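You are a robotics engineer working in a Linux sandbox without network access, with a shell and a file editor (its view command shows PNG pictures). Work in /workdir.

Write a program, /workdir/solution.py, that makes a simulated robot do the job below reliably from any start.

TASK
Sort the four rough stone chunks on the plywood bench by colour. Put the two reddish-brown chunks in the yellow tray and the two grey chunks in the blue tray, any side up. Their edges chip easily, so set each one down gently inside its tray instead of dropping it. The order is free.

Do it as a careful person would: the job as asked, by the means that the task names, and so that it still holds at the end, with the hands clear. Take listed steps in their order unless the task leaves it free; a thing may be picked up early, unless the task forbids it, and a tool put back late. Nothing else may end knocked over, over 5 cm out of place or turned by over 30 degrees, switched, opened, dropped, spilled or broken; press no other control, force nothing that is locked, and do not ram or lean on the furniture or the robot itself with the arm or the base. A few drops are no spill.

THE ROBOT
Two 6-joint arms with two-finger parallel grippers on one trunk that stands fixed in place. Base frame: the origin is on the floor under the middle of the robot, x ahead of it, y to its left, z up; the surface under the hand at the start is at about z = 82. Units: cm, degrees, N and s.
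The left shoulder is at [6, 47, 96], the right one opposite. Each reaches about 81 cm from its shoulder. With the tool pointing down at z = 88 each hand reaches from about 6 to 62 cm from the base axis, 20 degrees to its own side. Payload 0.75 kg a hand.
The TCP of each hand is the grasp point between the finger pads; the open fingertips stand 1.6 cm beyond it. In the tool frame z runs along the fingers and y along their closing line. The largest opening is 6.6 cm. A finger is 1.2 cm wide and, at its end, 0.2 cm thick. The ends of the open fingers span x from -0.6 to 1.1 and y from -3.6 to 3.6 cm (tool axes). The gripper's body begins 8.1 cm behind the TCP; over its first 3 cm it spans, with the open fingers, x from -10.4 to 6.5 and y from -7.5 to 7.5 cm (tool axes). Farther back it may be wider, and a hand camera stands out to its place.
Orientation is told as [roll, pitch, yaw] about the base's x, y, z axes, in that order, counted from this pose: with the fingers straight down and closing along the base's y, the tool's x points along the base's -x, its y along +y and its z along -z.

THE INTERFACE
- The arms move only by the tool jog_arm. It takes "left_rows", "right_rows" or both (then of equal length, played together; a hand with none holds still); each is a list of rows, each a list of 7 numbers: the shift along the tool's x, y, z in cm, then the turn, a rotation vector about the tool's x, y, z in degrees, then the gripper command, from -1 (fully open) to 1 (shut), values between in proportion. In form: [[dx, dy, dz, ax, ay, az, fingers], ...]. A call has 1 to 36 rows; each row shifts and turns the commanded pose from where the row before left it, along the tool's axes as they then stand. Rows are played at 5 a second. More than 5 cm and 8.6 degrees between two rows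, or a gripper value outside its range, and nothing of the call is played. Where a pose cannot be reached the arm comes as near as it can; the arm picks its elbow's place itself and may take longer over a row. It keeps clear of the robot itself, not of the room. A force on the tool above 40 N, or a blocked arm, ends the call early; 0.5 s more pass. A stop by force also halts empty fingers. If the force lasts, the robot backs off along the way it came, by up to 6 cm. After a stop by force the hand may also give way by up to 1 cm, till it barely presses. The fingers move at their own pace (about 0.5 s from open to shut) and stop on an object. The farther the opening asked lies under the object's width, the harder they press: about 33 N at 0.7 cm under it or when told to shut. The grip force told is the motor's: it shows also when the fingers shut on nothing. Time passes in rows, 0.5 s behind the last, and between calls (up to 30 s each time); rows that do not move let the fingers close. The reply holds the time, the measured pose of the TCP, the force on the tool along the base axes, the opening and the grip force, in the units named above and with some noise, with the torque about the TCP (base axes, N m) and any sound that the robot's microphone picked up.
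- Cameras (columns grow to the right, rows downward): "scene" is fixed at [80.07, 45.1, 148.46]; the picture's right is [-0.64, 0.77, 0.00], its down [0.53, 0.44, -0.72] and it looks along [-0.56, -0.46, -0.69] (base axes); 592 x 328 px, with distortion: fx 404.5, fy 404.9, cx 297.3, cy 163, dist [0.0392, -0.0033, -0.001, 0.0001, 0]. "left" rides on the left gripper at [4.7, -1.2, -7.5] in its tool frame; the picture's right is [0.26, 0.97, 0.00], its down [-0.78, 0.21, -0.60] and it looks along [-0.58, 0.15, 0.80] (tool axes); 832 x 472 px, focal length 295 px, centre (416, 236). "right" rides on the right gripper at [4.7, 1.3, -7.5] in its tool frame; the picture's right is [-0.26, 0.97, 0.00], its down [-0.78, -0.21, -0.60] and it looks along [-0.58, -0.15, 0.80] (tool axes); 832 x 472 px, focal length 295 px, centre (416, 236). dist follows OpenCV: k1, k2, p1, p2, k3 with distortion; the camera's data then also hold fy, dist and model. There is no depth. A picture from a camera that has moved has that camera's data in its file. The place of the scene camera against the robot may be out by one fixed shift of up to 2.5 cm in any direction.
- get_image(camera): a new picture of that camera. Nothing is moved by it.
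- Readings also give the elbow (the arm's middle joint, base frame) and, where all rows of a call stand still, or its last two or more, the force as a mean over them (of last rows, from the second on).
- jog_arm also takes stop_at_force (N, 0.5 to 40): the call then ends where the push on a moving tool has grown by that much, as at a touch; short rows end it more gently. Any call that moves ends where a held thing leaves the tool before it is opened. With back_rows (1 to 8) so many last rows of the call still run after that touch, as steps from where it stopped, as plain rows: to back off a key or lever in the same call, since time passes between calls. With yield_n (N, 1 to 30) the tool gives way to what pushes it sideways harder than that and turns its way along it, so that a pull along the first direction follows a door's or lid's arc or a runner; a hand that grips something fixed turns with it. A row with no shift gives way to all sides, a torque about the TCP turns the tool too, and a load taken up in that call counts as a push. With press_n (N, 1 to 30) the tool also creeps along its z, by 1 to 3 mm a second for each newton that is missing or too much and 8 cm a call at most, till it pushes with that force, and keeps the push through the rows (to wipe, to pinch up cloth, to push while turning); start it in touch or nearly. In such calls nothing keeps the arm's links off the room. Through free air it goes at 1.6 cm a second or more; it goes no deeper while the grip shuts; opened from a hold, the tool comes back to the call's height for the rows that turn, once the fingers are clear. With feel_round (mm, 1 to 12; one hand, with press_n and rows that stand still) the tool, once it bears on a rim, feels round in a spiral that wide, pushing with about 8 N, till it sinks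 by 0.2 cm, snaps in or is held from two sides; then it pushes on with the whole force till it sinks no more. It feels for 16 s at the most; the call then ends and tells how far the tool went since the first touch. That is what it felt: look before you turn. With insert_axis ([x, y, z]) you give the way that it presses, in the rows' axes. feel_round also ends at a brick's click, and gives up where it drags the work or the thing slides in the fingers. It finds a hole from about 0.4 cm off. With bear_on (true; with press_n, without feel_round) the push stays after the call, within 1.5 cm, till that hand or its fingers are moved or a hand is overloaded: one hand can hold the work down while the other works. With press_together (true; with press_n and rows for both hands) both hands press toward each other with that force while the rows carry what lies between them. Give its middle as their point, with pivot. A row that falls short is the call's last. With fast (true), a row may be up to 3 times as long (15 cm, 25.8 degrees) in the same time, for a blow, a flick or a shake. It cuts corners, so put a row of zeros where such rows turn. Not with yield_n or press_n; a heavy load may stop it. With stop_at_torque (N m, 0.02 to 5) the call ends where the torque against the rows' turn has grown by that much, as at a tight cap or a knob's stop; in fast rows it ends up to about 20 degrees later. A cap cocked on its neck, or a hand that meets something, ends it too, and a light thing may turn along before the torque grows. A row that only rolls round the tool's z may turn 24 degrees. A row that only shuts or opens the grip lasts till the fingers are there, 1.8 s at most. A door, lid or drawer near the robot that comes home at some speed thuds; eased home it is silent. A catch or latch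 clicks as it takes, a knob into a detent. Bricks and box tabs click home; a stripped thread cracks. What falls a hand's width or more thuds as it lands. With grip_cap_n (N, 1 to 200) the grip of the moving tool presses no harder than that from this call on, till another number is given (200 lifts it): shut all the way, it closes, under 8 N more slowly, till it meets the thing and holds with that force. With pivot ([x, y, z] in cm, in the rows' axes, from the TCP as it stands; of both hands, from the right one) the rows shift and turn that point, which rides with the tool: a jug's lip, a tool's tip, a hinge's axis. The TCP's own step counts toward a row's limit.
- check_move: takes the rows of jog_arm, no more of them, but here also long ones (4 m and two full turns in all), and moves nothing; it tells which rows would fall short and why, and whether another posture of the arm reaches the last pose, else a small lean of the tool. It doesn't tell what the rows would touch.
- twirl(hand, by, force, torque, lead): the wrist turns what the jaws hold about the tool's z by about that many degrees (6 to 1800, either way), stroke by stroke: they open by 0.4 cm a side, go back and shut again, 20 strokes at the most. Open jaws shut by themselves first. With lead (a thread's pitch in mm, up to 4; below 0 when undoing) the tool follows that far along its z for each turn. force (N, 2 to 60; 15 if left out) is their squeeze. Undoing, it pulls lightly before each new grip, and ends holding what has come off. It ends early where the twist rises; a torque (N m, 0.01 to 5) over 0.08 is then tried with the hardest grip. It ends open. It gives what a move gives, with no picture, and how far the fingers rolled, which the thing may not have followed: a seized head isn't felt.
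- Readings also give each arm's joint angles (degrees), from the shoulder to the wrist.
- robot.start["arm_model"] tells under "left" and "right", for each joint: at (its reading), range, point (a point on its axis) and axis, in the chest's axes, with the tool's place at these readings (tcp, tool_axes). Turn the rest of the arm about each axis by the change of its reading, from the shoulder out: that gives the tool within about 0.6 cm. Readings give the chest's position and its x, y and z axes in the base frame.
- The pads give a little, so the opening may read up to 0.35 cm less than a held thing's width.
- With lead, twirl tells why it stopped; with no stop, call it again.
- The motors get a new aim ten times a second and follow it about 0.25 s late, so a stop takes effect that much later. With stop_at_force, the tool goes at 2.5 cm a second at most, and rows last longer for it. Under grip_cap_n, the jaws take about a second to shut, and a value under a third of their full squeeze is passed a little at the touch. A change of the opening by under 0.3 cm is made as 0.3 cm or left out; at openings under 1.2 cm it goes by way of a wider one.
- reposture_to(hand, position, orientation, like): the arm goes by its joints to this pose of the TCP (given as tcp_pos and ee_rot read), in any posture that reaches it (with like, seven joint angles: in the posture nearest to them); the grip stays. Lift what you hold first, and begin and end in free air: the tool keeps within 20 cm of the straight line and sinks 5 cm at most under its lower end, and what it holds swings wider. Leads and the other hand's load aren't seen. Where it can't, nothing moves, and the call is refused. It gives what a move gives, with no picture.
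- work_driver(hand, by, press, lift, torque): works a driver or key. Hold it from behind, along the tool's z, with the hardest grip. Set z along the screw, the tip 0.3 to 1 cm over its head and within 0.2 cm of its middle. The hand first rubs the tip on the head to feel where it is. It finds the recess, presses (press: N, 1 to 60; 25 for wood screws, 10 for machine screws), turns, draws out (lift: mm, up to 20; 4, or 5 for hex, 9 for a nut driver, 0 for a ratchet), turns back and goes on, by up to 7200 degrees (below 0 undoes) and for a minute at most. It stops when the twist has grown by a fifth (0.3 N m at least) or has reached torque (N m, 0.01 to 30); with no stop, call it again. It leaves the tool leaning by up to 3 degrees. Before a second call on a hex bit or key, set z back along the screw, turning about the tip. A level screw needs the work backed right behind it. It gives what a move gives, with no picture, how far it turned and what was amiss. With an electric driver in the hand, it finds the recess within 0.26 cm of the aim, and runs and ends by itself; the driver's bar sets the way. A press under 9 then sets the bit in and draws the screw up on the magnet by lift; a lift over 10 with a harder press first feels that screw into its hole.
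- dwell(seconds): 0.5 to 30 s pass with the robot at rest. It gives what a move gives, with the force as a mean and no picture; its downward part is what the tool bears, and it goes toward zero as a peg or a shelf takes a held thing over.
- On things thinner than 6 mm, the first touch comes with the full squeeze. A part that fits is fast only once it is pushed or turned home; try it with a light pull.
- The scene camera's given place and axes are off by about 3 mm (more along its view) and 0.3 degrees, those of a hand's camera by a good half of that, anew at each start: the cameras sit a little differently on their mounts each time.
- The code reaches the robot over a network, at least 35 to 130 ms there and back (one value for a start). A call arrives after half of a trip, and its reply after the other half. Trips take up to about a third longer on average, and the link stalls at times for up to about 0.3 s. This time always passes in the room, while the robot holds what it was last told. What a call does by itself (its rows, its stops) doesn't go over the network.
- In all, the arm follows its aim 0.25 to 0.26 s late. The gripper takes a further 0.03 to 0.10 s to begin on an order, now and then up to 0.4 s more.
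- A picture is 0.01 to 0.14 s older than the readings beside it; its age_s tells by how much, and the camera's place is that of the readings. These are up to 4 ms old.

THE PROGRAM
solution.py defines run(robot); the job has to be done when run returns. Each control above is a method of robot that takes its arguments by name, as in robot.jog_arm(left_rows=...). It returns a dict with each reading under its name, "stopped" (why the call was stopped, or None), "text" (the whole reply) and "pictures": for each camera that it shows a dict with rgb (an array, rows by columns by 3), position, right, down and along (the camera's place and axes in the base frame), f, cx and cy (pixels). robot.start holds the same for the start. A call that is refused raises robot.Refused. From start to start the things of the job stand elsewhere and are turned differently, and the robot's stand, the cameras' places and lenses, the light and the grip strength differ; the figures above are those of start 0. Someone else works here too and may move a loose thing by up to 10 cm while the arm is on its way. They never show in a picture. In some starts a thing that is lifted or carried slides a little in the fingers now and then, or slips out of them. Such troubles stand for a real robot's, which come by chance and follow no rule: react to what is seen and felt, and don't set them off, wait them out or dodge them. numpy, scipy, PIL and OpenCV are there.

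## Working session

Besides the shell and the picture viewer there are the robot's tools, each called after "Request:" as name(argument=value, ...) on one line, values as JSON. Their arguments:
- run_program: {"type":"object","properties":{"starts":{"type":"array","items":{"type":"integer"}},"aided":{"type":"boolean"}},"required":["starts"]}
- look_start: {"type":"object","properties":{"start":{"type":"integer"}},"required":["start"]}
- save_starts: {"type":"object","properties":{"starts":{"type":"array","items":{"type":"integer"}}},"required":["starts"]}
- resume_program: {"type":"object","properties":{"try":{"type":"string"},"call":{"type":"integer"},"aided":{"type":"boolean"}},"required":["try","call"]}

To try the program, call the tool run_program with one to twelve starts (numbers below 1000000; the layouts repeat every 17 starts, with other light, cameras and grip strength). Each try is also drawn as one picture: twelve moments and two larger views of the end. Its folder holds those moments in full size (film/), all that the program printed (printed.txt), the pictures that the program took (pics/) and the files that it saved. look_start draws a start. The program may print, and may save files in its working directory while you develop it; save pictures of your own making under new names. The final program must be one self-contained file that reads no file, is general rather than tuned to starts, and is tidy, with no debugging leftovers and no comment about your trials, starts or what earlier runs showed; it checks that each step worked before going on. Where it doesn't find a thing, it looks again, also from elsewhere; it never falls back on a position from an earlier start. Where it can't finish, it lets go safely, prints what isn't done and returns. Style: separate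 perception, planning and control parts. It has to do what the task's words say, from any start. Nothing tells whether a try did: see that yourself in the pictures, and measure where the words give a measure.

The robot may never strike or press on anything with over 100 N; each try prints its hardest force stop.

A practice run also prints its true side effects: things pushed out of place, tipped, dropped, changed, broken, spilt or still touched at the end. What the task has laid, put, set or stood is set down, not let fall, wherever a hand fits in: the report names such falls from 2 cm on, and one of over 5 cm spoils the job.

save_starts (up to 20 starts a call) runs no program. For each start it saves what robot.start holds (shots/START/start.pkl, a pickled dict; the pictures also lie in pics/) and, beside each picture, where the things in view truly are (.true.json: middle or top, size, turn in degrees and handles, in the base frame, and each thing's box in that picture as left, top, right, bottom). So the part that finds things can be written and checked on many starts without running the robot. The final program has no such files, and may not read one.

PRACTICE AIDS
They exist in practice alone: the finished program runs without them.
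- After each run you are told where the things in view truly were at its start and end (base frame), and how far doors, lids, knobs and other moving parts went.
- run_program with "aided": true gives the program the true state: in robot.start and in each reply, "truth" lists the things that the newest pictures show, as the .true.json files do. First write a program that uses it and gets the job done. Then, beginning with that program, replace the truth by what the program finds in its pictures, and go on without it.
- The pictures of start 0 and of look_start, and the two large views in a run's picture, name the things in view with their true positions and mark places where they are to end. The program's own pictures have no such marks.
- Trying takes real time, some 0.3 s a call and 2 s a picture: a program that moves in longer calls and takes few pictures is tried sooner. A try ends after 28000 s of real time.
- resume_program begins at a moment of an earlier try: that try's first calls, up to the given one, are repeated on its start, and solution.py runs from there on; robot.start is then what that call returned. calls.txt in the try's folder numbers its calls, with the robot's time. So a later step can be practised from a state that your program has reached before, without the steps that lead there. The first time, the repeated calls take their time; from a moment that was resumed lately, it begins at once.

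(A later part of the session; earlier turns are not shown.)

```bash
cd /workdir && cat src/p1_perc.py src/p2_tray.py
```

```text
# ======================================================================= perception

# Per colour of stone, relative to the plywood: the ranges of log(red / green) and of
# log(blue / green), and how much the former and the log brightness may vary over one chunk.
STONE_LOOKS = {"red": ((0.13, 0.42), (-0.3, 0.3), 0.12, 0.47),
               "grey": ((-0.31, -0.1), (0.14, 0.52), 0.04, 0.31)}


@dataclass(eq=False)
class Chunk:
    colour: str
    centre: np.ndarray       # x, y
    shape: np.ndarray        # convex outline seen from above, about the centre
    pixel: np.ndarray        # the centre in the picture
    whole: bool              # not cut off by a finger or by the picture's edge
    in_tray: bool            # a tray's colour shows round it
    score: float             # how like a chunk's its outline is

    @property
    def outline(self):
        return self.centre + self.shape


@dataclass
class Tray:
    colour: str
    centre: np.ndarray       # x, y
    yaw: float               # of the long side

    def corners(self):
        signs = np.array([[1, 1], [-1, 1], [-1, -1], [1, -1]])
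        return self.centre + signs * TRAY_SIZE[:2] / 2 @ flat_turn(self.yaw).T

    def depth_inside(self, points):
        """How far points lie inside the outer wall; below zero outside."""
        return np.min(TRAY_SIZE[:2] / 2 - np.abs((points - self.centre) @ flat_turn(self.yaw)), axis=-1)

    def holds(self, chunk):
        return self.depth_inside(chunk.centre) > 1.5

    def carries(self, chunk, to):
        """The chunk as it lies once this tray has got to another place."""
        rotation = flat_turn(nearest_half_turn(to.yaw - self.yaw, 0))
        return replace(chunk, centre=to.centre + rotation @ (chunk.centre - self.centre),
                       shape=chunk.shape @ rotation.T)


class Camera:
    """Where a picture was taken from, and its lens."""

    def __init__(self, position, axes, lens):
        self.position, self.axes, self.lens = position, axes, lens

    @classmethod
    def of(cls, picture):
        axes = np.array([picture[key] for key in ("right", "down", "along")], float).T
        matrix = np.array([[picture["f"], 0, picture["cx"] - 0.5],
                           [0, picture.get("fy", picture["f"]), picture["cy"] - 0.5], [0, 0, 1]])
        distortion = np.array(picture.get("dist", np.zeros(5)), float)
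        return cls(np.array(picture["position"], float), axes, (matrix, distortion))

    def pixel_size(self, points):
        """The width of a pixel at these points."""
        return (points - self.position) @ self.axes[:, 2] / self.lens[0][0, 0]

    def project(self, points):
        matrix, (k1, k2, *_) = self.lens
        local = (points - self.position) @ self.axes
        flat = local[..., :2] / np.maximum(local[..., 2:], 0.2)
        r2 = np.minimum(np.sum(flat ** 2, axis=-1, keepdims=True), 2.0)
        return flat * (1 + k1 * r2 + k2 * r2 ** 2) * np.diag(matrix)[:2] + matrix[:2, 2]

    def on_plane(self, pixels, z):
        """The x, y where the sight lines through these pixels meet the height z."""
        flat = cv2.undistortPoints(np.asarray(pixels, float).reshape(-1, 1, 2), *self.lens)[:, 0]
        rays = np.c_[flat, np.ones(len(flat))] @ self.axes.T
        reach = (z - self.position[2]) / np.minimum(rays[:, 2:], -0.02)
        return (self.position[:2] + reach * rays[:, :2]).reshape(np.shape(pixels))


def log_colour(rgb, blur):
    """Per pixel: log of red over green, log of blue over green, log of green."""
    red, green, blue = cv2.split(np.log(cv2.GaussianBlur(rgb.astype(np.float32), (0, 0), blur) + 4))
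    return cv2.merge([red - green, blue - green, green])


def sample(image, pixels):
    """The image's values at the pixels; those outside it count as on its edge."""
    column, row = np.moveaxis(np.round(pixels).astype(int), -1, 0)
    return image[row.clip(0, image.shape[0] - 1), column.clip(0, image.shape[1] - 1)]


def disc(radius):
    return cv2.getStructuringElement(cv2.MORPH_ELLIPSE, (2 * radius + 1, 2 * radius + 1))


def grown(mask, radius):
    return cv2.dilate(mask.astype(np.uint8), disc(radius)) > 0


def without_specks(mask, radius):
    return cv2.morphologyEx(mask.astype(np.uint8), cv2.MORPH_OPEN, disc(radius)) > 0


def outer_contours(mask):
    contours, _ = cv2.findContours(mask.astype(np.uint8), cv2.RETR_CCOMP, cv2.CHAIN_APPROX_NONE)
    return [c[:, 0] for c in contours if cv2.contourArea(c, oriented=True) < -15]


def pushed_out(contour, pixels):
    outward = contour - contour.mean(axis=0)
    return contour + pixels * outward / np.linalg.norm(outward, axis=1, keepdims=True).clip(1)


def cut_at_waist(contour):
    """The two halves of an outline that is pinched in, as that of two touching chunks is."""
    depth = -distance_outside(convex_hull(contour).astype(float), contour)
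    first = np.argmax(depth)
    contour, depth = np.roll(contour, -first, axis=0), np.roll(depth, -first)
    others = np.arange(len(contour) // 4, 3 * len(contour) // 4)
    second = others[np.argmin(distance(contour[others], contour[0]) - depth[others])]
    return contour[:second], contour[second:]


def wood_tint(picture):
    """The plywood's colour in this camera: the commonest warm tint on the bench."""
    points = bench_grid(0.5)
    pixels = Camera.of(picture).project(at_height(points[points[:, 0] > 36], BENCH_Z))
    pixels = pixels[np.all((pixels > 0) & (pixels < picture["rgb"].shape[1::-1]), axis=1)]
    colours = sample(log_colour(picture["rgb"], 1.5), pixels)
    colours = colours[colours[:, 2] > np.percentile(colours[:, 2], 90) - 0.7, :2]
    colours = colours[(colours[:, 0] > 0.1) & (colours[:, 1] < -0.05) & (colours[:, 1] > -0.9)]
    tint = np.median(colours, axis=0)
    for _ in range(3):
        tint = np.median(colours[distance(colours, tint) < 0.2], axis=0)
    return tint


class View:
    """One picture, with its colours told relative to the plywood's."""

    def __init__(self, picture, tint, hand=None):
        """hand, for a camera that rides on one: its TCP, axes, gap and whether it holds a chunk."""
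        self.read_camera = Camera.of(picture)
        self.pivot = hand[0] if hand else self.read_camera.position
        self.grain = 2 if hand else 1
        colour = log_colour(picture["rgb"], 0.7 * self.grain)
        self.red, self.blue = colour[..., 0] - tint[0], colour[..., 1] - tint[1]
        self.light = colour[..., 2] - np.percentile(colour[..., 2], 85)
        self.woody = (np.abs(self.red + 0.4 * self.blue) < 0.09) & (np.abs(self.blue) < 0.3) & (self.light > -2.0)
        self.hidden = self._hand_mask(*hand) if hand else np.zeros(self.red.shape, bool)
        self.unsure = grown(self.hidden, 4)
        self.unsure[:3] = self.unsure[-3:] = self.unsure[:, :3] = self.unsure[:, -3:] = True
        self.trays = {colour: self._tray_mask(colour) for colour in TRAY_FOR.values()}

    def camera(self, skew=(0.0, 0.0), lift=0.0):
        """The camera, if the hand truly is turned by skew and raised by lift from its readings."""
        read, rotation = self.read_camera, lean(skew)
        return Camera(self.pivot + rotation @ (read.position - self.pivot) + [0, 0, lift],
                      rotation @ read.axes, read.lens)

    def _silhouette(self, solids):
        mask = np.zeros(self.red.shape, np.uint8)
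        for points in solids:
            cv2.fillConvexPoly(mask, convex_hull(self.read_camera.project(points)).astype(np.int32), 1)
        return mask

    def _hand_mask(self, tcp, axes, gap, holding):
        cuts = [tcp + finger_corners(gap, side) @ axes.T for side in (1, -1)]
        fingers = self._silhouette(np.vstack(pair) for finger in cuts for pair in zip(finger, finger[1:]))
        mask = (cv2.erode(fingers, disc(8)) > 0) | (grown(fingers, 14) & (self.light < -1.3))
        if holding:
            ring = direction(np.arange(0, 360, 30)).T * [3.4, 3.0]
            load = np.vstack([at_height(ring, 0.3), at_height(0.8 * ring, -1.3)])
            mask |= self._silhouette([tcp + (PAD + load) @ axes.T]) > 0
        return mask

    def _tray_mask(self, colour):
        if colour == "yellow":
            yellow = (self.blue + 0.5 * self.red < -0.25) & (self.light > -2.2) & ~self.hidden
            return without_specks(yellow, self.grain)
        bluish = (self.blue - self.red > 0.36) & (self.red < -0.07) & (self.blue + self.red > -0.05) & ~self.hidden
        core = without_specks(bluish & (self.red < -0.26) & (self.blue > 0.46), self.grain)
        blurred_edge = grown(core, 2 * self.grain)
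        shaded_wall = grown(core, 8) & (self.light < -1.25)
        return without_specks(bluish & (blurred_edge | shaded_wall), self.grain)

    def clutter_distance(self, but=None):
        """Per pixel, the distance in pixels to anything but bare wood and the chunk `but`."""
        clutter = ~self.woody & ~self.unsure
        if but:
            solid = np.vstack([at_height(but.outline, CHUNK_Z + dz) for dz in (-0.8, 0.8)])
            clutter &= ~grown(self._silhouette([solid]), 5)
        return cv2.distanceTransform((~without_specks(clutter, 3)).astype(np.uint8), cv2.DIST_L2, 3).clip(0, 1e3)

    def _likeness(self, colour):
        """A map that is near zero on wood and trays, and about 0.25 on a chunk of this colour."""
        if colour == "red":
            likeness = self.red + 0.4 * np.minimum(self.blue, 0.15) - np.maximum(self.blue - 0.35, 0)
        else:
            likeness = 0.35 * self.blue - 0.7 * self.red
            likeness -= 3 * np.maximum(-0.29 - self.red, 0) + 3 * np.maximum(self.red + 0.03, 0) * (likeness > 0)
            likeness -= 0.5 * np.maximum(-1.5 - self.light, 0)
        return np.where(self.hidden, 0, np.clip(likeness, -0.1, 0.45)).astype(np.float32)

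    def chunks(self, camera=None):
        """The sharp-edged, convex, evenly tinted patches of a chunk's size and colour."""
        camera = camera or self.read_camera
        found = []
        for colour in TRAY_FOR:
            likeness = self._likeness(colour)
            for level in np.arange(0.06, 0.3, 0.025):
                for contour in outer_contours(without_specks(likeness > level, self.grain)):
                    area = polygon_area(camera.on_plane(contour, CHUNK_Z))
                    parts = [contour] if 6 < area < 45 else []
                    parts += cut_at_waist(contour) if 24 < area < 60 else []
                    found += [self._as_chunk(colour, part, likeness, camera) for part in parts]
        kept = []
        for chunk in sorted(filter(None, found), key=lambda c: -c.score):
            if all(distance(chunk.centre, other.centre) > 2.8 for other in kept):
                kept.append(chunk)
        return kept

    def _as_chunk(self, colour, contour, likeness, camera):
        hull = convex_hull(contour)
        if polygon_area(hull) < 15:
            return None
        outline = camera.on_plane(hull, CHUNK_Z)
        centre = polygon_centre(outline)
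        # An oblique view stretches the outline along the line of sight.
        sight = (centre - camera.position[:2]) / (camera.position[2] - CHUNK_Z)
        excess = (1 - 1 / np.sqrt(1 + 0.4 * sight @ sight)) / (sight @ sight + 1e-9)
        shape = (outline - centre) @ (np.eye(2) - excess * np.outer(sight, sight))
        short, long = sorted(cv2.minAreaRect(shape.astype(np.float32))[1])
        solidity = polygon_area(contour) / polygon_area(hull)
        if not (in_work_area(centre) and 7.5 < polygon_area(shape) < 25 and short > 2.5 and long < 7 and solidity > 0.85):
            return None
        middle = polygon_centre(hull)
        body = np.vstack([middle + k * (contour - middle) for k in (0.2, 0.45, 0.7)])
        ring = middle + 1.4 * (contour - middle)
        ring = ring[~sample(self.unsure, ring)]
        on_wood = sample(self.woody, ring)
        in_tray = sample(self.trays["yellow"], ring) | sample(self.trays["blue"], ring)
        if np.sum(on_wood | in_tray) < 0.55 * len(ring) or not self._is_stone(colour, body, ring[on_wood]):
            return None
        inner, outer = (sample(likeness, pushed_out(contour, step * self.grain)) for step in (-1.5, 1.5))
        sharpness = np.mean(np.clip(inner - outer, -0.1, 0.2)) * solidity ** 4
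        if sharpness < 0.05 * self.grain:
            return None
        return Chunk(colour, centre, shape, camera.project(at_height(centre, CHUNK_Z)),
                     whole=sample(self.unsure, contour).mean() < 0.04, in_tray=in_tray.sum() > 0.6 * len(ring),
                     score=sharpness * np.exp(-((long - 4.7) / 3) ** 2 - ((short - 4.0) / 2) ** 2))

    def _is_stone(self, colour, body, wood):
        """Whether the pixels of body are evenly of the stone's tint, faceted and darker than the wood."""
        red, blue, light = (sample(channel, body) for channel in (self.red, self.blue, self.light))
        reds, blues, tint_spread, light_spread = STONE_LOOKS[colour]
        return (reds[0] < np.median(red) < reds[1] and blues[0] < np.median(blue) < blues[1]
                and red.std() < tint_spread and 0.022 < light.std() < light_spread
                and (len(wood) < len(body) / 5 or np.median(light) < np.percentile(sample(self.light, wood), 75)))


def triangulate(sightings):
    """From (view, chunk) pairs taken at two heights: the hand's skew and the chunk's true centre.

    Only the right skew makes the sight lines meet on the bench. None if no likely skew does.
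    """
    def centres(skew):
        return [view.camera(skew).on_plane(chunk.pixel, CHUNK_Z) for view, chunk in sightings]

    skew = least_squares(lambda skew: np.r_[np.subtract(*centres(skew)) / 0.15, skew / 4], np.zeros(2)).x
    return (skew, centres(skew)[-1]) if np.linalg.norm(skew) < 11 else None


@dataclass
class TrayFit:
    tray: Tray
    skew: np.ndarray         # how the hand truly is turned from its readings
    camera: Camera           # of the last view, corrected for that
    doubt: float             # how loosely the pictures fix the tray's place


def tray_border(view, colour, near):
    """Pixels on the silhouette of the tray-coloured patch that stands on wood, and its middle."""
    patches = []
    for contour in outer_contours(view.trays[colour]):
        outline = convex_hull(view.read_camera.on_plane(contour, RIM_Z - 1))
        if polygon_area(outline) > 3:
            middle = polygon_centre(outline)
            if in_work_area(middle) and (near is None or distance(middle, near) < 19):
                around = pushed_out(contour, 5 * view.grain)
                on_wood = np.sum(sample(view.woody, around)) / max(np.sum(~sample(view.unsure, around)), 1)
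                patches.append((min(polygon_area(outline), 150) * min(on_wood, 0.7), middle, contour))
    if not patches:
        return None
    weight, middle, _ = max(patches, key=lambda patch: patch[0])
    border = np.vstack([contour for _, other, contour in patches if distance(other, middle) < 11])
    border = border[distance_outside(convex_hull(border).astype(float), border) > -2.0 * view.grain]
    border = border[~sample(view.unsure, border) & (sample(view.light, pushed_out(border, 3 * view.grain)) > -2.0)]
    return (border[::len(border) // 200 + 1], middle) if weight > 12 and len(border) > 30 else None


def box_misfit(tray, camera, border):
    """How far, in pixels, the border lies outside the silhouette of the tray."""
    nadir, above = camera.position[:2], camera.position[2] - RIM_Z
    foot = nadir + (tray.corners() - nadir) * above / (above + TRAY_SIZE[2])
    points = camera.on_plane(border, RIM_Z)
    outside = distance_outside(convex_hull(np.vstack([tray.corners(), foot])), points)
    return outside / camera.pixel_size(at_height(points, RIM_Z))


def fit_tray(views, colour, expected=None):
    """Fit the tray's box to its silhouettes, together with the real skew and height of the hand.

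    None if the tray is not seen, or if the views do not all show a box of its size in one place.
    """
    seen = [tray_border(view, colour, expected and expected.centre) for view in views]
    if not all(seen):
        return None
    skew_doubt = 3.5 if views[0].hidden.any() else 0.4

    def misfits(v):
        return [box_misfit(Tray(colour, v[:2], v[2]), view.camera(v[3:6], v[6]), border)
                for view, (border, _) in zip(views, seen)]

    def residuals(v, guess):
        robust = [np.sign(off) * np.sqrt(np.log1p((off / 1.5) ** 2) * 60 / len(off)) for off in misfits(v)]
        turned = nearest_half_turn(v[2] - guess[2], 0)
        return np.r_[np.concatenate(robust), (v[:2] - guess[:2]) / 6, turned / 30, v[3:6] / skew_doubt, v[6] / 0.6]

    starts = [np.r_[seen[0][1], yaw, np.zeros(4)] for yaw in range(0, 180, 30)]
    if expected:
        starts += [np.r_[centre, expected.yaw, np.zeros(4)] for centre in (seen[0][1], expected.centre)]
    best = min((least_squares(residuals, start, args=(starts[-1] if expected else start,),
                              x_scale=[1, 1, 6, 3, 3, 3, 1], max_nfev=40, ftol=1e-4) for start in starts),
               key=lambda fit: fit.cost)
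    if min(np.mean(np.abs(off) < 3) for off in misfits(best.x)) < 0.6:
        return None
    spread = np.linalg.inv(best.jac.T @ best.jac)[:2, :2]
    return TrayFit(Tray(colour, best.x[:2], best.x[2]), best.x[3:6], views[-1].camera(best.x[3:6], best.x[6]),
                   np.sqrt(np.linalg.eigvalsh(spread)[-1]))
```

```bash
cd /workdir && ls runs && tail -n +60 runs/006_start0/printed.txt | cut -c1-600; cat explib.py
```

```text
002_start0
006_start0
007_start13
008_start1
left z t 53.8 cmd [41.  14.  89.7] err [ 0.14 -0.08  0.54] rot [-0.03 -0.5   0.1 ] F [2.7, -2.6, 5.8] gap 6.59 
left z t 54.6 cmd [41.  14.  89.4] err [ 0.15 -0.09  0.63] rot [-0.03 -0.5   0.1 ] F [3.3, -2.5, 5.3] gap 6.59 
left z t 55.4 cmd [41.  14.  89.1] err [ 0.17 -0.11  0.63] rot [-0.09 -0.58  0.1 ] F [2.9, -3.6, 5.4] gap 6.59 
left z t 56.2 cmd [41.  14.  88.8] err [ 0.1  -0.06  0.54] rot [-0.03 -0.5   0.1 ] F [1.6, -1.6, 5.7] gap 6.59 
left z t 57.0 cmd [41.  14.  88.5] err [ 0.1  -0.06  0.59] rot [-0.03 -0.5   0.1 ] F [3.4, -3.2, 5.7] gap 6.59 
left z t 57.8 cmd [41.  14.  88.8] err [ 0.09 -0.05  0.26] rot [-0.03 -0.5   0.1 ] F [-0.9, 1.7, 1.3] gap 6.59 
left z t 58.6 cmd [41.  14.  89.1] err [-0.01  0.03 -0.07] rot [ 0.29 -0.12  0.1 ] F [-9.3, 8.3, -1.3] gap 6.59 
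left z t 59.4 cmd [41.  14.  89.4] err [-0.1   0.16 -0.34] rot [0.55 0.19 0.1 ] F [-10.9, 9.2, -4.0] gap 6.59 
left z t 60.2 cmd [41.  14.  89.7] err [-0.09  0.14 -0.48] rot [0.69 0.2  0.1 ] F [-11.7, 10.1, -3.0] gap 6.59 
left z t 61.1 cmd [41. 14. 90.] err [-0.17  0.21 -0.72] rot [0.95 0.51 0.1 ] F [-8.7, 7.7, -5.2] gap 6.59 
left  t 62.1 cmd [41. 14. 96.] err [-0.1   0.08 -1.91] rot [1.66 1.35 0.09] F [-0.3, 0.9, -8.3] gap 6.59 
left dwell t 63.2 cmd [41. 14. 96.] err [-0.09  0.09 -1.77] rot [1.59 1.28 0.09] F [-0.7, 0.7, -8.4] gap 6.59 
left dwell t 64.8 cmd [41. 14. 96.] err [-0.07  0.05 -1.72] rot [1.59 1.28 0.09] F [5.3, -5.2, -5.8] gap 6.59 
left  t 65.8 cmd [41. 14. 90.] err [ 0.22 -0.15  0.7 ] rot [-0.03 -0.5   0.1 ] F [2.8, -2.8, 5.4] gap 6.59 
left  t 67.2 cmd [41. 14. 86.] err [ 0.26 -0.1   0.53] rot [-0.03 -0.5   0.  ] F [3.5, -2.1, 5.5] gap 6.59 
left touch 3 0.3 t 70.4 cmd [41. 14. 82.] err [ 0.3  -0.09  1.56] rot [-0.09 -0.58  0.2 ] F [5.3, -4.6, 3.0] gap 6.59 stopped in row 13 (left hand): the force on the tool changed by as much as was asked; the commanded pose now lies on the row's line, as far along as the tool got
left dwell t 71.5 cmd [41.3  13.91 83.56] err [-0.01  0.    0.  ] rot [0. 0. 0.] F [4.3, -4.6, 1.7] gap 6.59 
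[41.29 13.91 83.56]
left  t 72.7 cmd [41. 14. 90.] err [-0.26  0.22 -1.37] rot [ 1.09  1.31 -0.1 ] F [-1.4, 1.7, -8.4] gap 6.59 
left  t 74.1 cmd [41. 14. 86.] err [ 0.14 -0.13  0.99] rot [-0.65 -0.63 -0.1 ] F [3.7, -3.5, 5.8] gap 6.59 
left touch 5 0.3 t 77.5 cmd [41. 14. 82.] err [ 0.28 -0.27  1.56] rot [-0.72 -0.71  0.2 ] F [4.5, -4.1, 1.6] gap 6.59 stopped in row 14 (left hand): the force on the tool changed by as much as was asked; the commanded pose now lies on the row's line, as far along as the tool got
left dwell t 78.6 cmd [41.28 13.73 83.56] err [-0.01  0.    0.  ] rot [0. 0. 0.] F [4.5, -4.5, 1.6] gap 6.59 
[41.27 13.73 83.56]
left  t 79.8 cmd [41. 14. 90.] err [-0.29  0.31 -1.57] rot [ 1.1   1.17 -0.2 ] F [-1.6, 1.0, -8.0] gap 6.59 
left  t 81.2 cmd [41. 14. 86.] err [ 0.2  -0.12  0.89] rot [-0.72 -0.71 -0.2 ] F [2.8, -2.4, 6.2] gap 6.59 
left touch 5 0.5 t 83.9 cmd [41. 14. 82.] err [ 0.27 -0.16  1.58] rot [-0.78 -0.79  0.2 ] F [4.8, -4.4, 2.3] gap 6.59 stopped in row 8 (left hand): the force on the tool changed by as much as was asked; the commanded pose now lies on the row's line, as far along as the tool got
left dwell t 85.0 cmd [41.27 13.84 83.58] err [-0.01  0.    0.  ] rot [-0.  -0.  -0.1] F [4.1, -4.3, 2.1] gap 6.59 
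[41.26 13.84 83.58]
left  t 86.2 cmd [41. 14. 90.] err [-0.25  0.3  -1.56] rot [ 1.08  1.31 -0.3 ] F [-0.5, 1.5, -7.4] gap 6.59 
left  t 87.6 cmd [41. 14. 86.] err [ 0.18 -0.14  0.78] rot [-0.59 -0.55 -0.31] F [3.1, -2.5, 6.0] gap 6.59 
left touch 8 0.3 t 91.1 cmd [41. 14. 82.] err [ 0.33 -0.26  1.6 ] rot [-0.71 -0.71  0.09] F [3.2, -3.6, 1.7] gap 6.59 stopped in row 14 (left hand): the force on the tool changed by as much as was asked; the commanded pose now lies on the row's line, as far along as the tool got
left dwell t 92.2 cmd [41.33 13.74 83.6 ] err [0.   0.   0.01] rot [0. 0. 0.] F [4.1, -4.3, 1.3] gap 6.59 
[41.33 13.74 83.61]
time_s: 91.1
left_tcp_pos: [41.33, 13.74, 83.6]
left_ee_rot: [0.0, -3.6, -39.3]
left_ft_force: [3.2, -3.6, 1.7]
left_torque: [0.13, -0.28, 0.05]
left_finger_gap: 6.59
left_gripper_force: 0.2
left_joint angles: [43.4, 32.3, 0.0, 86.8, -0.3, 57.3, 4.2]
left_elbow: [21.29, 32.51, 118.2]
right_tcp_pos: [29.8, -35.08, 107.95]
right_ee_rot: [0.8, 0.1, 0.1]
right_ft_force: [1.9, 0.6, 1.0]
right_torque: [-0.02, 0.07, -0.02]
right_finger_gap: 6.59
right_gripper_force: 0.1
right_joint angles: [26.0, -17.6, 0.0, 104.7, 0.8, 92.7, 25.9]
right_elbow: [2.9, -48.51, 126.39]
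left joints allow a turn about the tool's z of: [180.0, -170.0]
chest position: [-0.02, -0.01, 96.0]
chest axes: [[1.0, 0.0, 0.0001], [0.0, 1.0, 0.0], [-0.0001, 0.0, 1.0]]
stopped in row 14 (left hand): the force on the tool changed by as much as was asked; the commanded pose now lies on the row's line, as far along as the tool got
left  t 93.4 cmd [41. 14. 90.] err [-0.33  0.26 -1.43] rot [ 0.95  1.16 -0.2 ] F [-1.1, 1.5, -8.2] gap 6.59 
left  t 95.0 cmd [41.  14.  85.5] err [ 0.18 -0.2   0.78] rot [-0.71 -0.71 -0.21] F [2.9, -1.8, 6.4] gap 6.59 
left press 1 t 97.8 cmd [41.  14.  85.5] err [ 0.17 -0.18  0.4 ] rot [-0.65 -0.63 -0.21] F [2.5, -3.0, 5.9] gap 6.59 
left dwell t 99.0 cmd [41.17 13.82 85.9 ] err [-0.02  0.02 -0.04] rot [0. 0. 0.] F [1.4, -1.9, 4.9] gap 6.59 
[41.15 13.84 85.86]
left  t 100.0 cmd [41. 14. 90.] err [-0.28  0.3  -2.31] rot [1.67 1.87 0.11] F [-2.7, 1.2, -7.5] gap 6.59 
left  t 101.6 cmd [41.  14.  85.5] err [0.1  0.01 0.09] rot [-0.14 -0.01  0.09] F [3.2, -3.0, 5.8] gap 6.59 
left press 3 t 104.4 cmd [41.  14.  85.5] err [ 0.27 -0.14 -1.88] rot [-0.2  -0.09  0.19] F [2.3, -3.2, 12.9] gap 6.59 
left dwell t 105.5 cmd [41.27 13.86 83.62] err [0.01 0.   0.  ] rot [ 0.08 -0.06  0.01] F [3.2, -1.3, 12.7] gap 6.59 
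[41.28 13.86 83.62]
time_s: 104.4
left_tcp_pos: [41.27, 13.86, 83.62]
left_ee_rot: [-0.2, -4.7, -39.3]
left_ft_force: [2.3, -3.2, 12.9]
left_mean force: [2.28, -1.81, 6.22]
left_torque: [0.56, 0.21, 0.15]
left_finger_gap: 6.59
left_gripper_force: 0.0
left_joint angles: [43.3, 31.5, 0.0, 88.3, -0.2, 55.5, 4.0]
left_elbow: [21.11, 32.82, 118.49]
right_tcp_pos: [29.8, -35.08, 107.96]
right_ee_rot: [0.8, 0.1, 0.1]
right_ft_force: [1.0, 1.3, 0.5]
right_mean force: [0.67, 0.54, 0.03]
right_torque: [-0.05, 0.02, -0.02]
right_finger_gap: 6.59
right_gripper_force: 0.1
right_joint angles: [26.0, -17.7, 0.0, 104.7, 0.8, 92.7, 25.9]
right_elbow: [2.9, -48.51, 126.39]
left joints allow a turn about the tool's z of: [180.0, -170.0]
chest position: [-0.03, -0.01, 96.0]
chest axes: [[1.0, 0.0, 0.0002], [0.0, 1.0, 0.0], [-0.0002, 0.0, 1.0]]
left  t 107.1 cmd [41. 14. 96.] err [-0.25  0.1  -2.61] rot [ 1.95  1.9  -0.18] F [-0.5, 0.6, -8.2] gap 6.59 
import numpy as np, pickle, time
from scipy.spatial.transform import Rotation as Ro
np.set_printoptions(precision=2,suppress=True,linewidth=200)
R0=np.diag([-1.,1.,-1.])
LOG=[]
def rot(e): return Ro.from_euler('xyz',e,degrees=True).as_matrix()@R0
class A:
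    def __init__(s,robot,h):
        s.r=robot;s.h=h;s.last=robot.start;s.g=-1;s.cp,s.cR=s.pose()
    def pose(s): return np.array(s.last[s.h+'_tcp_pos']),rot(s.last[s.h+'_ee_rot'])
    def note(s,tag,r):
        s.last=r;p,R=s.pose()
        print(s.h,tag,'t',r['time_s'],'cmd',s.cp,'err',p-s.cp,'rot',Ro.from_matrix(R@s.cR.T).as_rotvec(degrees=True),'F',r[s.h+'_ft_force'],'gap',r[s.h+'_finger_gap'],r['stopped'] or '')
    def go(s,p,R=None,step=3,g=None,hold=0,tag='',**kw):
        p=np.array(p,float);R=s.cR if R is None else R
        if g is not None: s.g=g
        rv=Ro.from_matrix(s.cR.T@R).as_rotvec(degrees=True)
        n=int(max(1,np.ceil(np.linalg.norm(p-s.cp)/step),np.ceil(np.linalg.norm(rv)/8)))
        rows=[];Rk=s.cR
        for i in range(n):
            rows.append([*(Rk.T@(p-s.cp)/n),*(rv/n),s.g]);Rk=Rk@Ro.from_rotvec(rv/n,degrees=True).as_matrix()
        rows+=[[0]*6+[s.g]]*hold
        r=s.r.jog_arm(**{s.h+'_rows':[[float(v) for v in x] for x in rows]},**kw)
        s.cp,s.cR=p,R
        s.note(tag,r)
        if r['stopped'] or 'press_n' in kw: s.cp,s.cR=s.pose()
        return r
    def dwell(s,t): s.note('dwell',s.r.dwell(seconds=t))
    def pic(s,tag,cam=None):
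        cam=cam or s.h
        r=s.r.get_image(camera=cam);LOG.append(dict(tag=tag,h=s.h,pic=r['pictures'][cam],truth=r.get('truth'),last={k:v for k,v in s.last.items() if k!='pictures'}));return r
```

```bash
cd /workdir && sed -n 1,110p runs/008_start1/trace.txt | cut -c1-230
```

```text
>> survey []
  1 t2.4 l n9 [30.32, 42.28, 105.81] [-0.5, 0.2, 0.0] F [12.7, -4.0, 4.1] gap 6.6 0.0 
  2 t5.6 r n13 [30.08, -42.46, 105.7] [0.7, 0.8, 0.0] F [12.7, 3.3, 6.2] gap 6.6 0.0 
  3 pic scene
     chunks -> [<red [32.81 12.19] w1 t0 s0.16 a15>, <red [45.32 12.44] w1 t0 s0.15 a18>, <grey [36.53  2.72] w1 t0 s0.12 a13>, <grey [45.91  0.69] w1 t0 s0.12 a14>, <grey [62.91 14.29] w0 t0 s0.08 a11>] 
     fit_tray -> <yellow [38.36 24.85] 116> skew [-0.32  0.48  0.  ] doubt 0.59 
     fit_tray -> <blue [ 44.15 -23.12] 154> skew [-0.57  0.26 -0.  ] doubt 0.72 
>> inspect_tray [grey]
  4 t8.5 r n10 [39.99, -21.37, 100.28] [0.6, 0.3, -26.0] F [-13.2, -9.7, -5.0] gap 6.6 0.1 
  5 pic right
     fit_tray -> <blue [ 46.88 -22.34] 154> skew [-1.26 -0.53 -0.04] doubt 0.49 
     chunks -> [] 
>> inspect_tray [red]
  6 t11.4 r n10 [30.19, -42.18, 105.59] [0.9, 0.7, -0.1] F [14.6, 3.9, 3.9] gap 6.6 0.0 
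  7 t13.7 l n9 [35.97, 29.11, 100.08] [-0.1, -0.2, -63.4] F [-11.6, 7.2, -3.7] gap 6.6 0.1 
  8 pic left
     fit_tray -> <yellow [40.56 24.7 ] 118> skew [ 0.92 -0.47 -0.08] doubt 0.46 
     chunks -> [<red [46.46 11.24] w1 t0 s0.18 a16>, <grey [38.32  0.5 ] w0 t0 s0.18 a17>, <grey [48.01 -0.97] w1 t0 s0.17 a16>, <grey [63.25 15.28] w0 t0 s0.14 a16>] 
>> move_chunk [<grey [36.53  2.72] w1 t0 s0.12 a13>]
  9 t16.5 l n9 [30.12, 42.24, 105.73] [-0.3, 0.2, -0.3] F [13.2, -3.2, 4.3] gap 6.6 0.1 
  10 t20.3 r n16 [34.2, -1.3, 98.48] [0.1, -0.3, 58.1] F [-15.3, -25.7, -7.9] gap 6.6 0.1 
  11 pic right
     chunks -> [<grey [37.21  2.51] w1 t0 s0.18 a16>, <red [46.7  12.42] w1 t0 s0.17 a19>, <grey [46.61  0.65] w0 t0 s0.13 a16>] 
     plan_grasp -> <grasp yaw 10 p 0.0 r 0 w 4.01 o 6.31> 
  12 t22.8 r n8 [36.48, 1.39, 96.6] [4.9, -4.2, 10.1] F [-2.7, -2.4, 3.7] gap 6.6 0.2 
  13 pic right
     chunks -> [<grey [37.32  2.46] w1 t0 s0.18 a16>, <grey [46.68  0.38] w1 t0 s0.18 a18>, <red [47.23 11.53] w0 t0 s0.13 a11>, <red [33.8  12.14] w0 t0 s0.11 a14>] 
  14 t24.3 r n4 [37.11, 2.22, 89.15] [1.6, -1.3, 9.9] F [-12.5, -19.2, 0.6] gap 6.6 0.1 
  15 pic right
     chunks -> [<grey [37.18  2.32] w1 t0 s0.18 a17>, <grey [46.5   0.28] w1 t0 s0.17 a18>, <red [33.88 11.87] w0 t0 s0.08 a12>] 
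     triangulate -> [[-1.    0.93], [37.09  2.22]] 
  16 t25.4 r n2 [37.34, 2.46, 89.15] [1.9, -1.8, 9.9] F [-18.7, -28.9, -4.3] gap 6.29 0.1 
>> feel_down [<[37.29  2.26 83.6 ] 10 [ 1.   -0.93]>, [ 0.  0. -1.]]
  17 t26.6 r n22 [37.38, 2.45, 89.49] [1.9, -1.9, 9.9] F [-15.7, -26.3, -5.4] gap 6.29 0.1 stopped in row 3 (right hand): the force on the tool changed by as much as was asked; the commanded pose now lies on the row's line, as far
  18 t27.7 r n23 [37.34, 2.4, 89.5] [1.7, -1.7, 9.9] F [-13.0, -22.4, -5.3] gap 6.29 0.0 stopped in row 2 (right hand): the force on the tool changed by as much as was asked; the commanded pose now lies on the row's line, as far a
     feel_down -> 89.50 
!! a finger came down on something
>> move_chunk [<red [32.81 12.19] w1 t0 s0.16 a15>]
  19 t29.0 r n4 [37.36, 2.39, 91.72] [2.8, -2.8, 9.8] F [16.9, 28.0, 1.0] gap 6.29 0.0 
  20 t33.0 r n17 [30.41, -41.94, 106.18] [0.7, 0.5, 0.3] F [13.4, 3.5, 3.9] gap 6.6 0.0 
  21 t35.7 l n11 [29.57, 16.05, 97.69] [-0.1, 0.5, -52.0] F [-8.8, 12.6, -3.4] gap 6.6 0.0 
  22 pic left
     chunks -> [<red [32.79 10.68] w1 t0 s0.18 a16>, <red [45.19 11.66] w1 t0 s0.18 a16>, <grey [46.89 -0.31] w1 t0 s0.17 a18>, <grey [37.29  1.22] w1 t0 s0.17 a18>] 
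     plan_grasp -> <grasp yaw -102 p 0.0 r 0 w 4.16 o 6.46> 
  23 t38.2 l n8 [32.55, 10.64, 95.64] [-0.3, 0.4, -101.4] F [-11.3, 16.0, -5.1] gap 6.6 0.0 
  24 pic left
     chunks -> [<red [32.4  10.53] w1 t0 s0.18 a17>, <red [44.87 11.4 ] w1 t0 s0.18 a17>, <grey [36.85  1.08] w1 t0 s0.17 a18>] 
  25 t39.7 l n4 [32.22, 10.32, 89.02] [0.1, 0.1, -101.7] F [2.1, -1.5, 5.9] gap 6.6 0.0 
  26 pic left
     chunks -> [<grey [36.87  1.07] w0 t0 s0.17 a16>, <red [44.99 11.77] w1 t0 s0.17 a17>] 
!! the chunk is no longer where it was
>> move_chunk [<red [44.99 11.77] w1 t0 s0.17 a17>]
  27 t41.2 l n4 [32.04, 10.64, 91.44] [-1.9, 1.9, -101.7] F [-0.6, 1.5, -9.4] gap 6.6 0.0 
  28 t43.7 l n9 [41.28, 14.87, 97.6] [0.0, 0.3, -42.7] F [-16.2, 14.2, -6.0] gap 6.6 0.0 
  29 pic left
     chunks -> [<red [37.06  6.01] w0 t0 s0.17 a17>, <red [45.79 10.98] w1 t0 s0.17 a16>, <grey [47.55 -0.77] w0 t0 s0.17 a14>, <grey [62.55 13.07] w0 t0 s0.10 a16>] 
     plan_grasp -> <grasp yaw -12 p 0.0 r 0 w 3.77 o 6.07> 
  30 t45.7 l n5 [45.71, 10.9, 95.47] [0.3, 0.4, -12.8] F [-21.5, 19.3, -6.9] gap 6.6 0.0 
  31 pic left
     chunks -> [<red [45.94 11.02] w1 t0 s0.18 a17>, <grey [46.48 -0.99] w0 t0 s0.15 a13>, <grey [62.64 17.83] w0 t0 s0.12 a20>] 
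  32 t47.2 l n4 [45.93, 10.77, 88.72] [0.0, -0.1, -12.7] F [3.5, -3.6, 5.9] gap 6.6 0.0 
  33 pic left
     chunks -> [<red [46.11 11.19] w1 t0 s0.17 a18>, <grey [62.2  17.35] w0 t0 s0.13 a12>] 
     triangulate -> [[ 1.25 -1.25], [46.23 11.3 ]] 
  34 t48.2 l n2 [46.37, 11.26, 88.47] [-1.4, 0.9, -12.4] F [-9.4, 6.9, 2.0] gap 6.09 0.0 
>> feel_down [<[46.42 11.26 83.6 ] -12 [-1.25  1.25]>, [ 0.  0. -1.]]
  35 t49.5 l n22 [46.26, 11.38, 87.67] [-1.1, 1.6, -12.4] F [-13.0, 10.8, -4.8] gap 6.09 0.1 stopped in row 4 (left hand): the force on the tool changed by as much as was asked; the commanded pose now lies on the row's line, as fa
  36 t50.8 l n20 [46.24, 11.48, 87.64] [-1.0, 1.8, -12.4] F [-14.1, 11.7, -4.4] gap 6.09 0.0 stopped in row 4 (left hand): the force on the tool changed by as much as was asked; the commanded pose now lies on the row's line, as fa
     feel_down -> 87.64 
!! a finger came down on something
>> move_chunk [<grey [46.5   0.28] w1 t0 s0.17 a18>]
  37 t52.2 l n4 [46.28, 11.5, 92.13] [-0.2, 3.3, -12.6] F [-4.8, 3.7, -8.8] gap 6.09 0.1 
  38 t55.5 l n14 [30.36, 42.18, 106.71] [-0.1, 0.8, -0.2] F [13.1, -4.0, 5.7] gap 6.6 0.1 
  39 t59.2 r n15 [42.51, -4.33, 98.2] [0.5, -5.6, 49.1] F [-19.0, -21.5, -7.1] gap 6.6 0.1 
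  40 pic right
     chunks -> [<grey [46.82  0.42] w1 t0 s0.18 a17>, <red [46.96 12.32] w0 t0 s0.17 a14>, <grey [37.47  2.48] w1 t0 s0.17 a17>, <red [37.28  7.89] w0 t0 s0.17 a15>] 
     plan_grasp -> <grasp yaw 37 p 12.0 r 0 w 4.14 o 6.44> 
  41 t60.8 r n4 [44.63, -1.33, 96.29] [0.8, -13.1, 37.4] F [-14.3, -18.4, -3.1] gap 6.6 0.0 
  42 pic right
     chunks -> [<grey [46.82  0.38] w1 t0 s0.18 a18>] 
  43 t62.3 r n4 [45.94, 0.07, 89.11] [0.4, -11.3, 37.5] F [-20.6, -24.1, -2.1] gap 6.6 0.2 
  44 pic right
     chunks -> [<grey [46.67  0.25] w1 t0 s0.18 a18>] 
     triangulate -> [[-0.85  1.02], [46.56  0.16]] 
  45 t63.3 r n2 [45.71, -0.42, 86.56] [0.2, -10.5, 37.6] F [23.4, 29.5, -0.3] gap 6.6 0.0 
  46 t64.3 r n2 [46.29, -0.04, 88.3] [0.6, -12.2, 37.5] F [-17.0, -18.7, -4.8] gap 6.6 0.1 
  47 t65.2 r n2 [45.87, -0.53, 86.51] [0.2, -10.6, 37.6] F [24.4, 29.4, -0.8] gap 6.6 0.0 
  48 t66.2 r n2 [46.4, 0.09, 88.88] [0.7, -12.7, 37.4] F [-21.3, -25.0, -2.8] gap 6.6 0.0 
>> feel_down [<[46.69  0.26 83.74] 37 [  8.12 -10.57]>, [ 0.17  0.13 -0.98]]
  49 t68.0 r n22 [46.49, 0.18, 86.59] [0.5, -11.7, 37.5] F [-13.7, -16.1, -4.5] gap 6.6 0.0 stopped in row 6 (right hand): the force on the tool changed by as much as was asked; the commanded pose now lies on the row's line, as fa
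  50 t69.4 r n18 [46.6, 0.31, 86.65] [0.6, -12.2, 37.5] F [10.2, 13.2, 2.0] gap 6.6 0.1 stopped in row 4 (right hand): the force on the tool changed by as much as was asked; the commanded pose now lies on the row's line, as far al
     feel_down -> 86.65 
!! a finger came down on something
>> move_chunk [<grey [37.47  2.48] w1 t0 s0.17 a17>]
  51 t71.0 r n5 [46.54, 0.25, 91.35] [0.7, -13.1, 37.2] F [-2.0, -1.3, -8.9] gap 6.6 0.1 
  52 t72.7 r n6 [35.41, -1.09, 96.79] [0.3, 2.1, 57.3] F [11.2, 16.6, -0.2] gap 6.6 0.1 
  53 pic right
     chunks -> [<red [37.01  8.03] w1 t0 s0.18 a16>, <grey [37.2  2.5] w1 t0 s0.18 a17>, <red [46.65 12.34] w1 t0 s0.17 a19>, <grey [46.32  0.8 ] w0 t0 s0.12 a14>] 
     plan_grasp -> <grasp yaw 88 p 0.0 r 0 w 4.72 o 6.60> 
  54 t74.8 r n6 [36.53, 1.63, 96.96] [-2.5, -5.1, 87.5] F [-5.2, -8.8, 0.3] gap 6.6 0.0 
  55 pic right
     chunks -> [<red [36.9   8.01] w1 t0 s0.19 a15>, <grey [46.4   0.43] w1 t0 s0.18 a18>, <grey [37.11  2.48] w1 t0 s0.18 a16>, <red [45.99 12.53] w0 t0 s0.16 a16>] 
  56 t76.3 r n4 [36.95, 2.63, 89.5] [-0.5, -1.4, 87.9] F [-15.9, -27.3, -2.2] gap 6.6 0.1 
  57 pic right
     chunks -> [<red [36.86  7.7 ] w1 t0 s0.19 a16>, <grey [37.03  2.24] w1 t0 s0.18 a16>, <grey [46.27  0.23] w1 t0 s0.17 a19>, <red [45.43 12.73] w0 t0 s0.16 a14>] 
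     triangulate -> [[-1.64  0.54], [36.97  2.07]] 
  58 t77.4 r n2 [36.89, 2.48, 88.87] [0.1, -1.1, 87.9] F [9.4, 16.0, 4.1] gap 6.6 0.0 
>> feel_down [<[36.98  2.27 83.6 ] 88 [ 1.64 -0.54]>, [ 0.  0. -1.]]
  59 t82.0 r n22 [37.03, 2.61, 83.52] [-0.4, -2.0, 87.8] F [-1.4, -2.1, -0.6] gap 6.6 0.0 stopped in row 20 (right hand): the force on the tool changed by as much as was asked; the commanded pose now lies on the row's line, as far
     feel_down -> 83.52 
```

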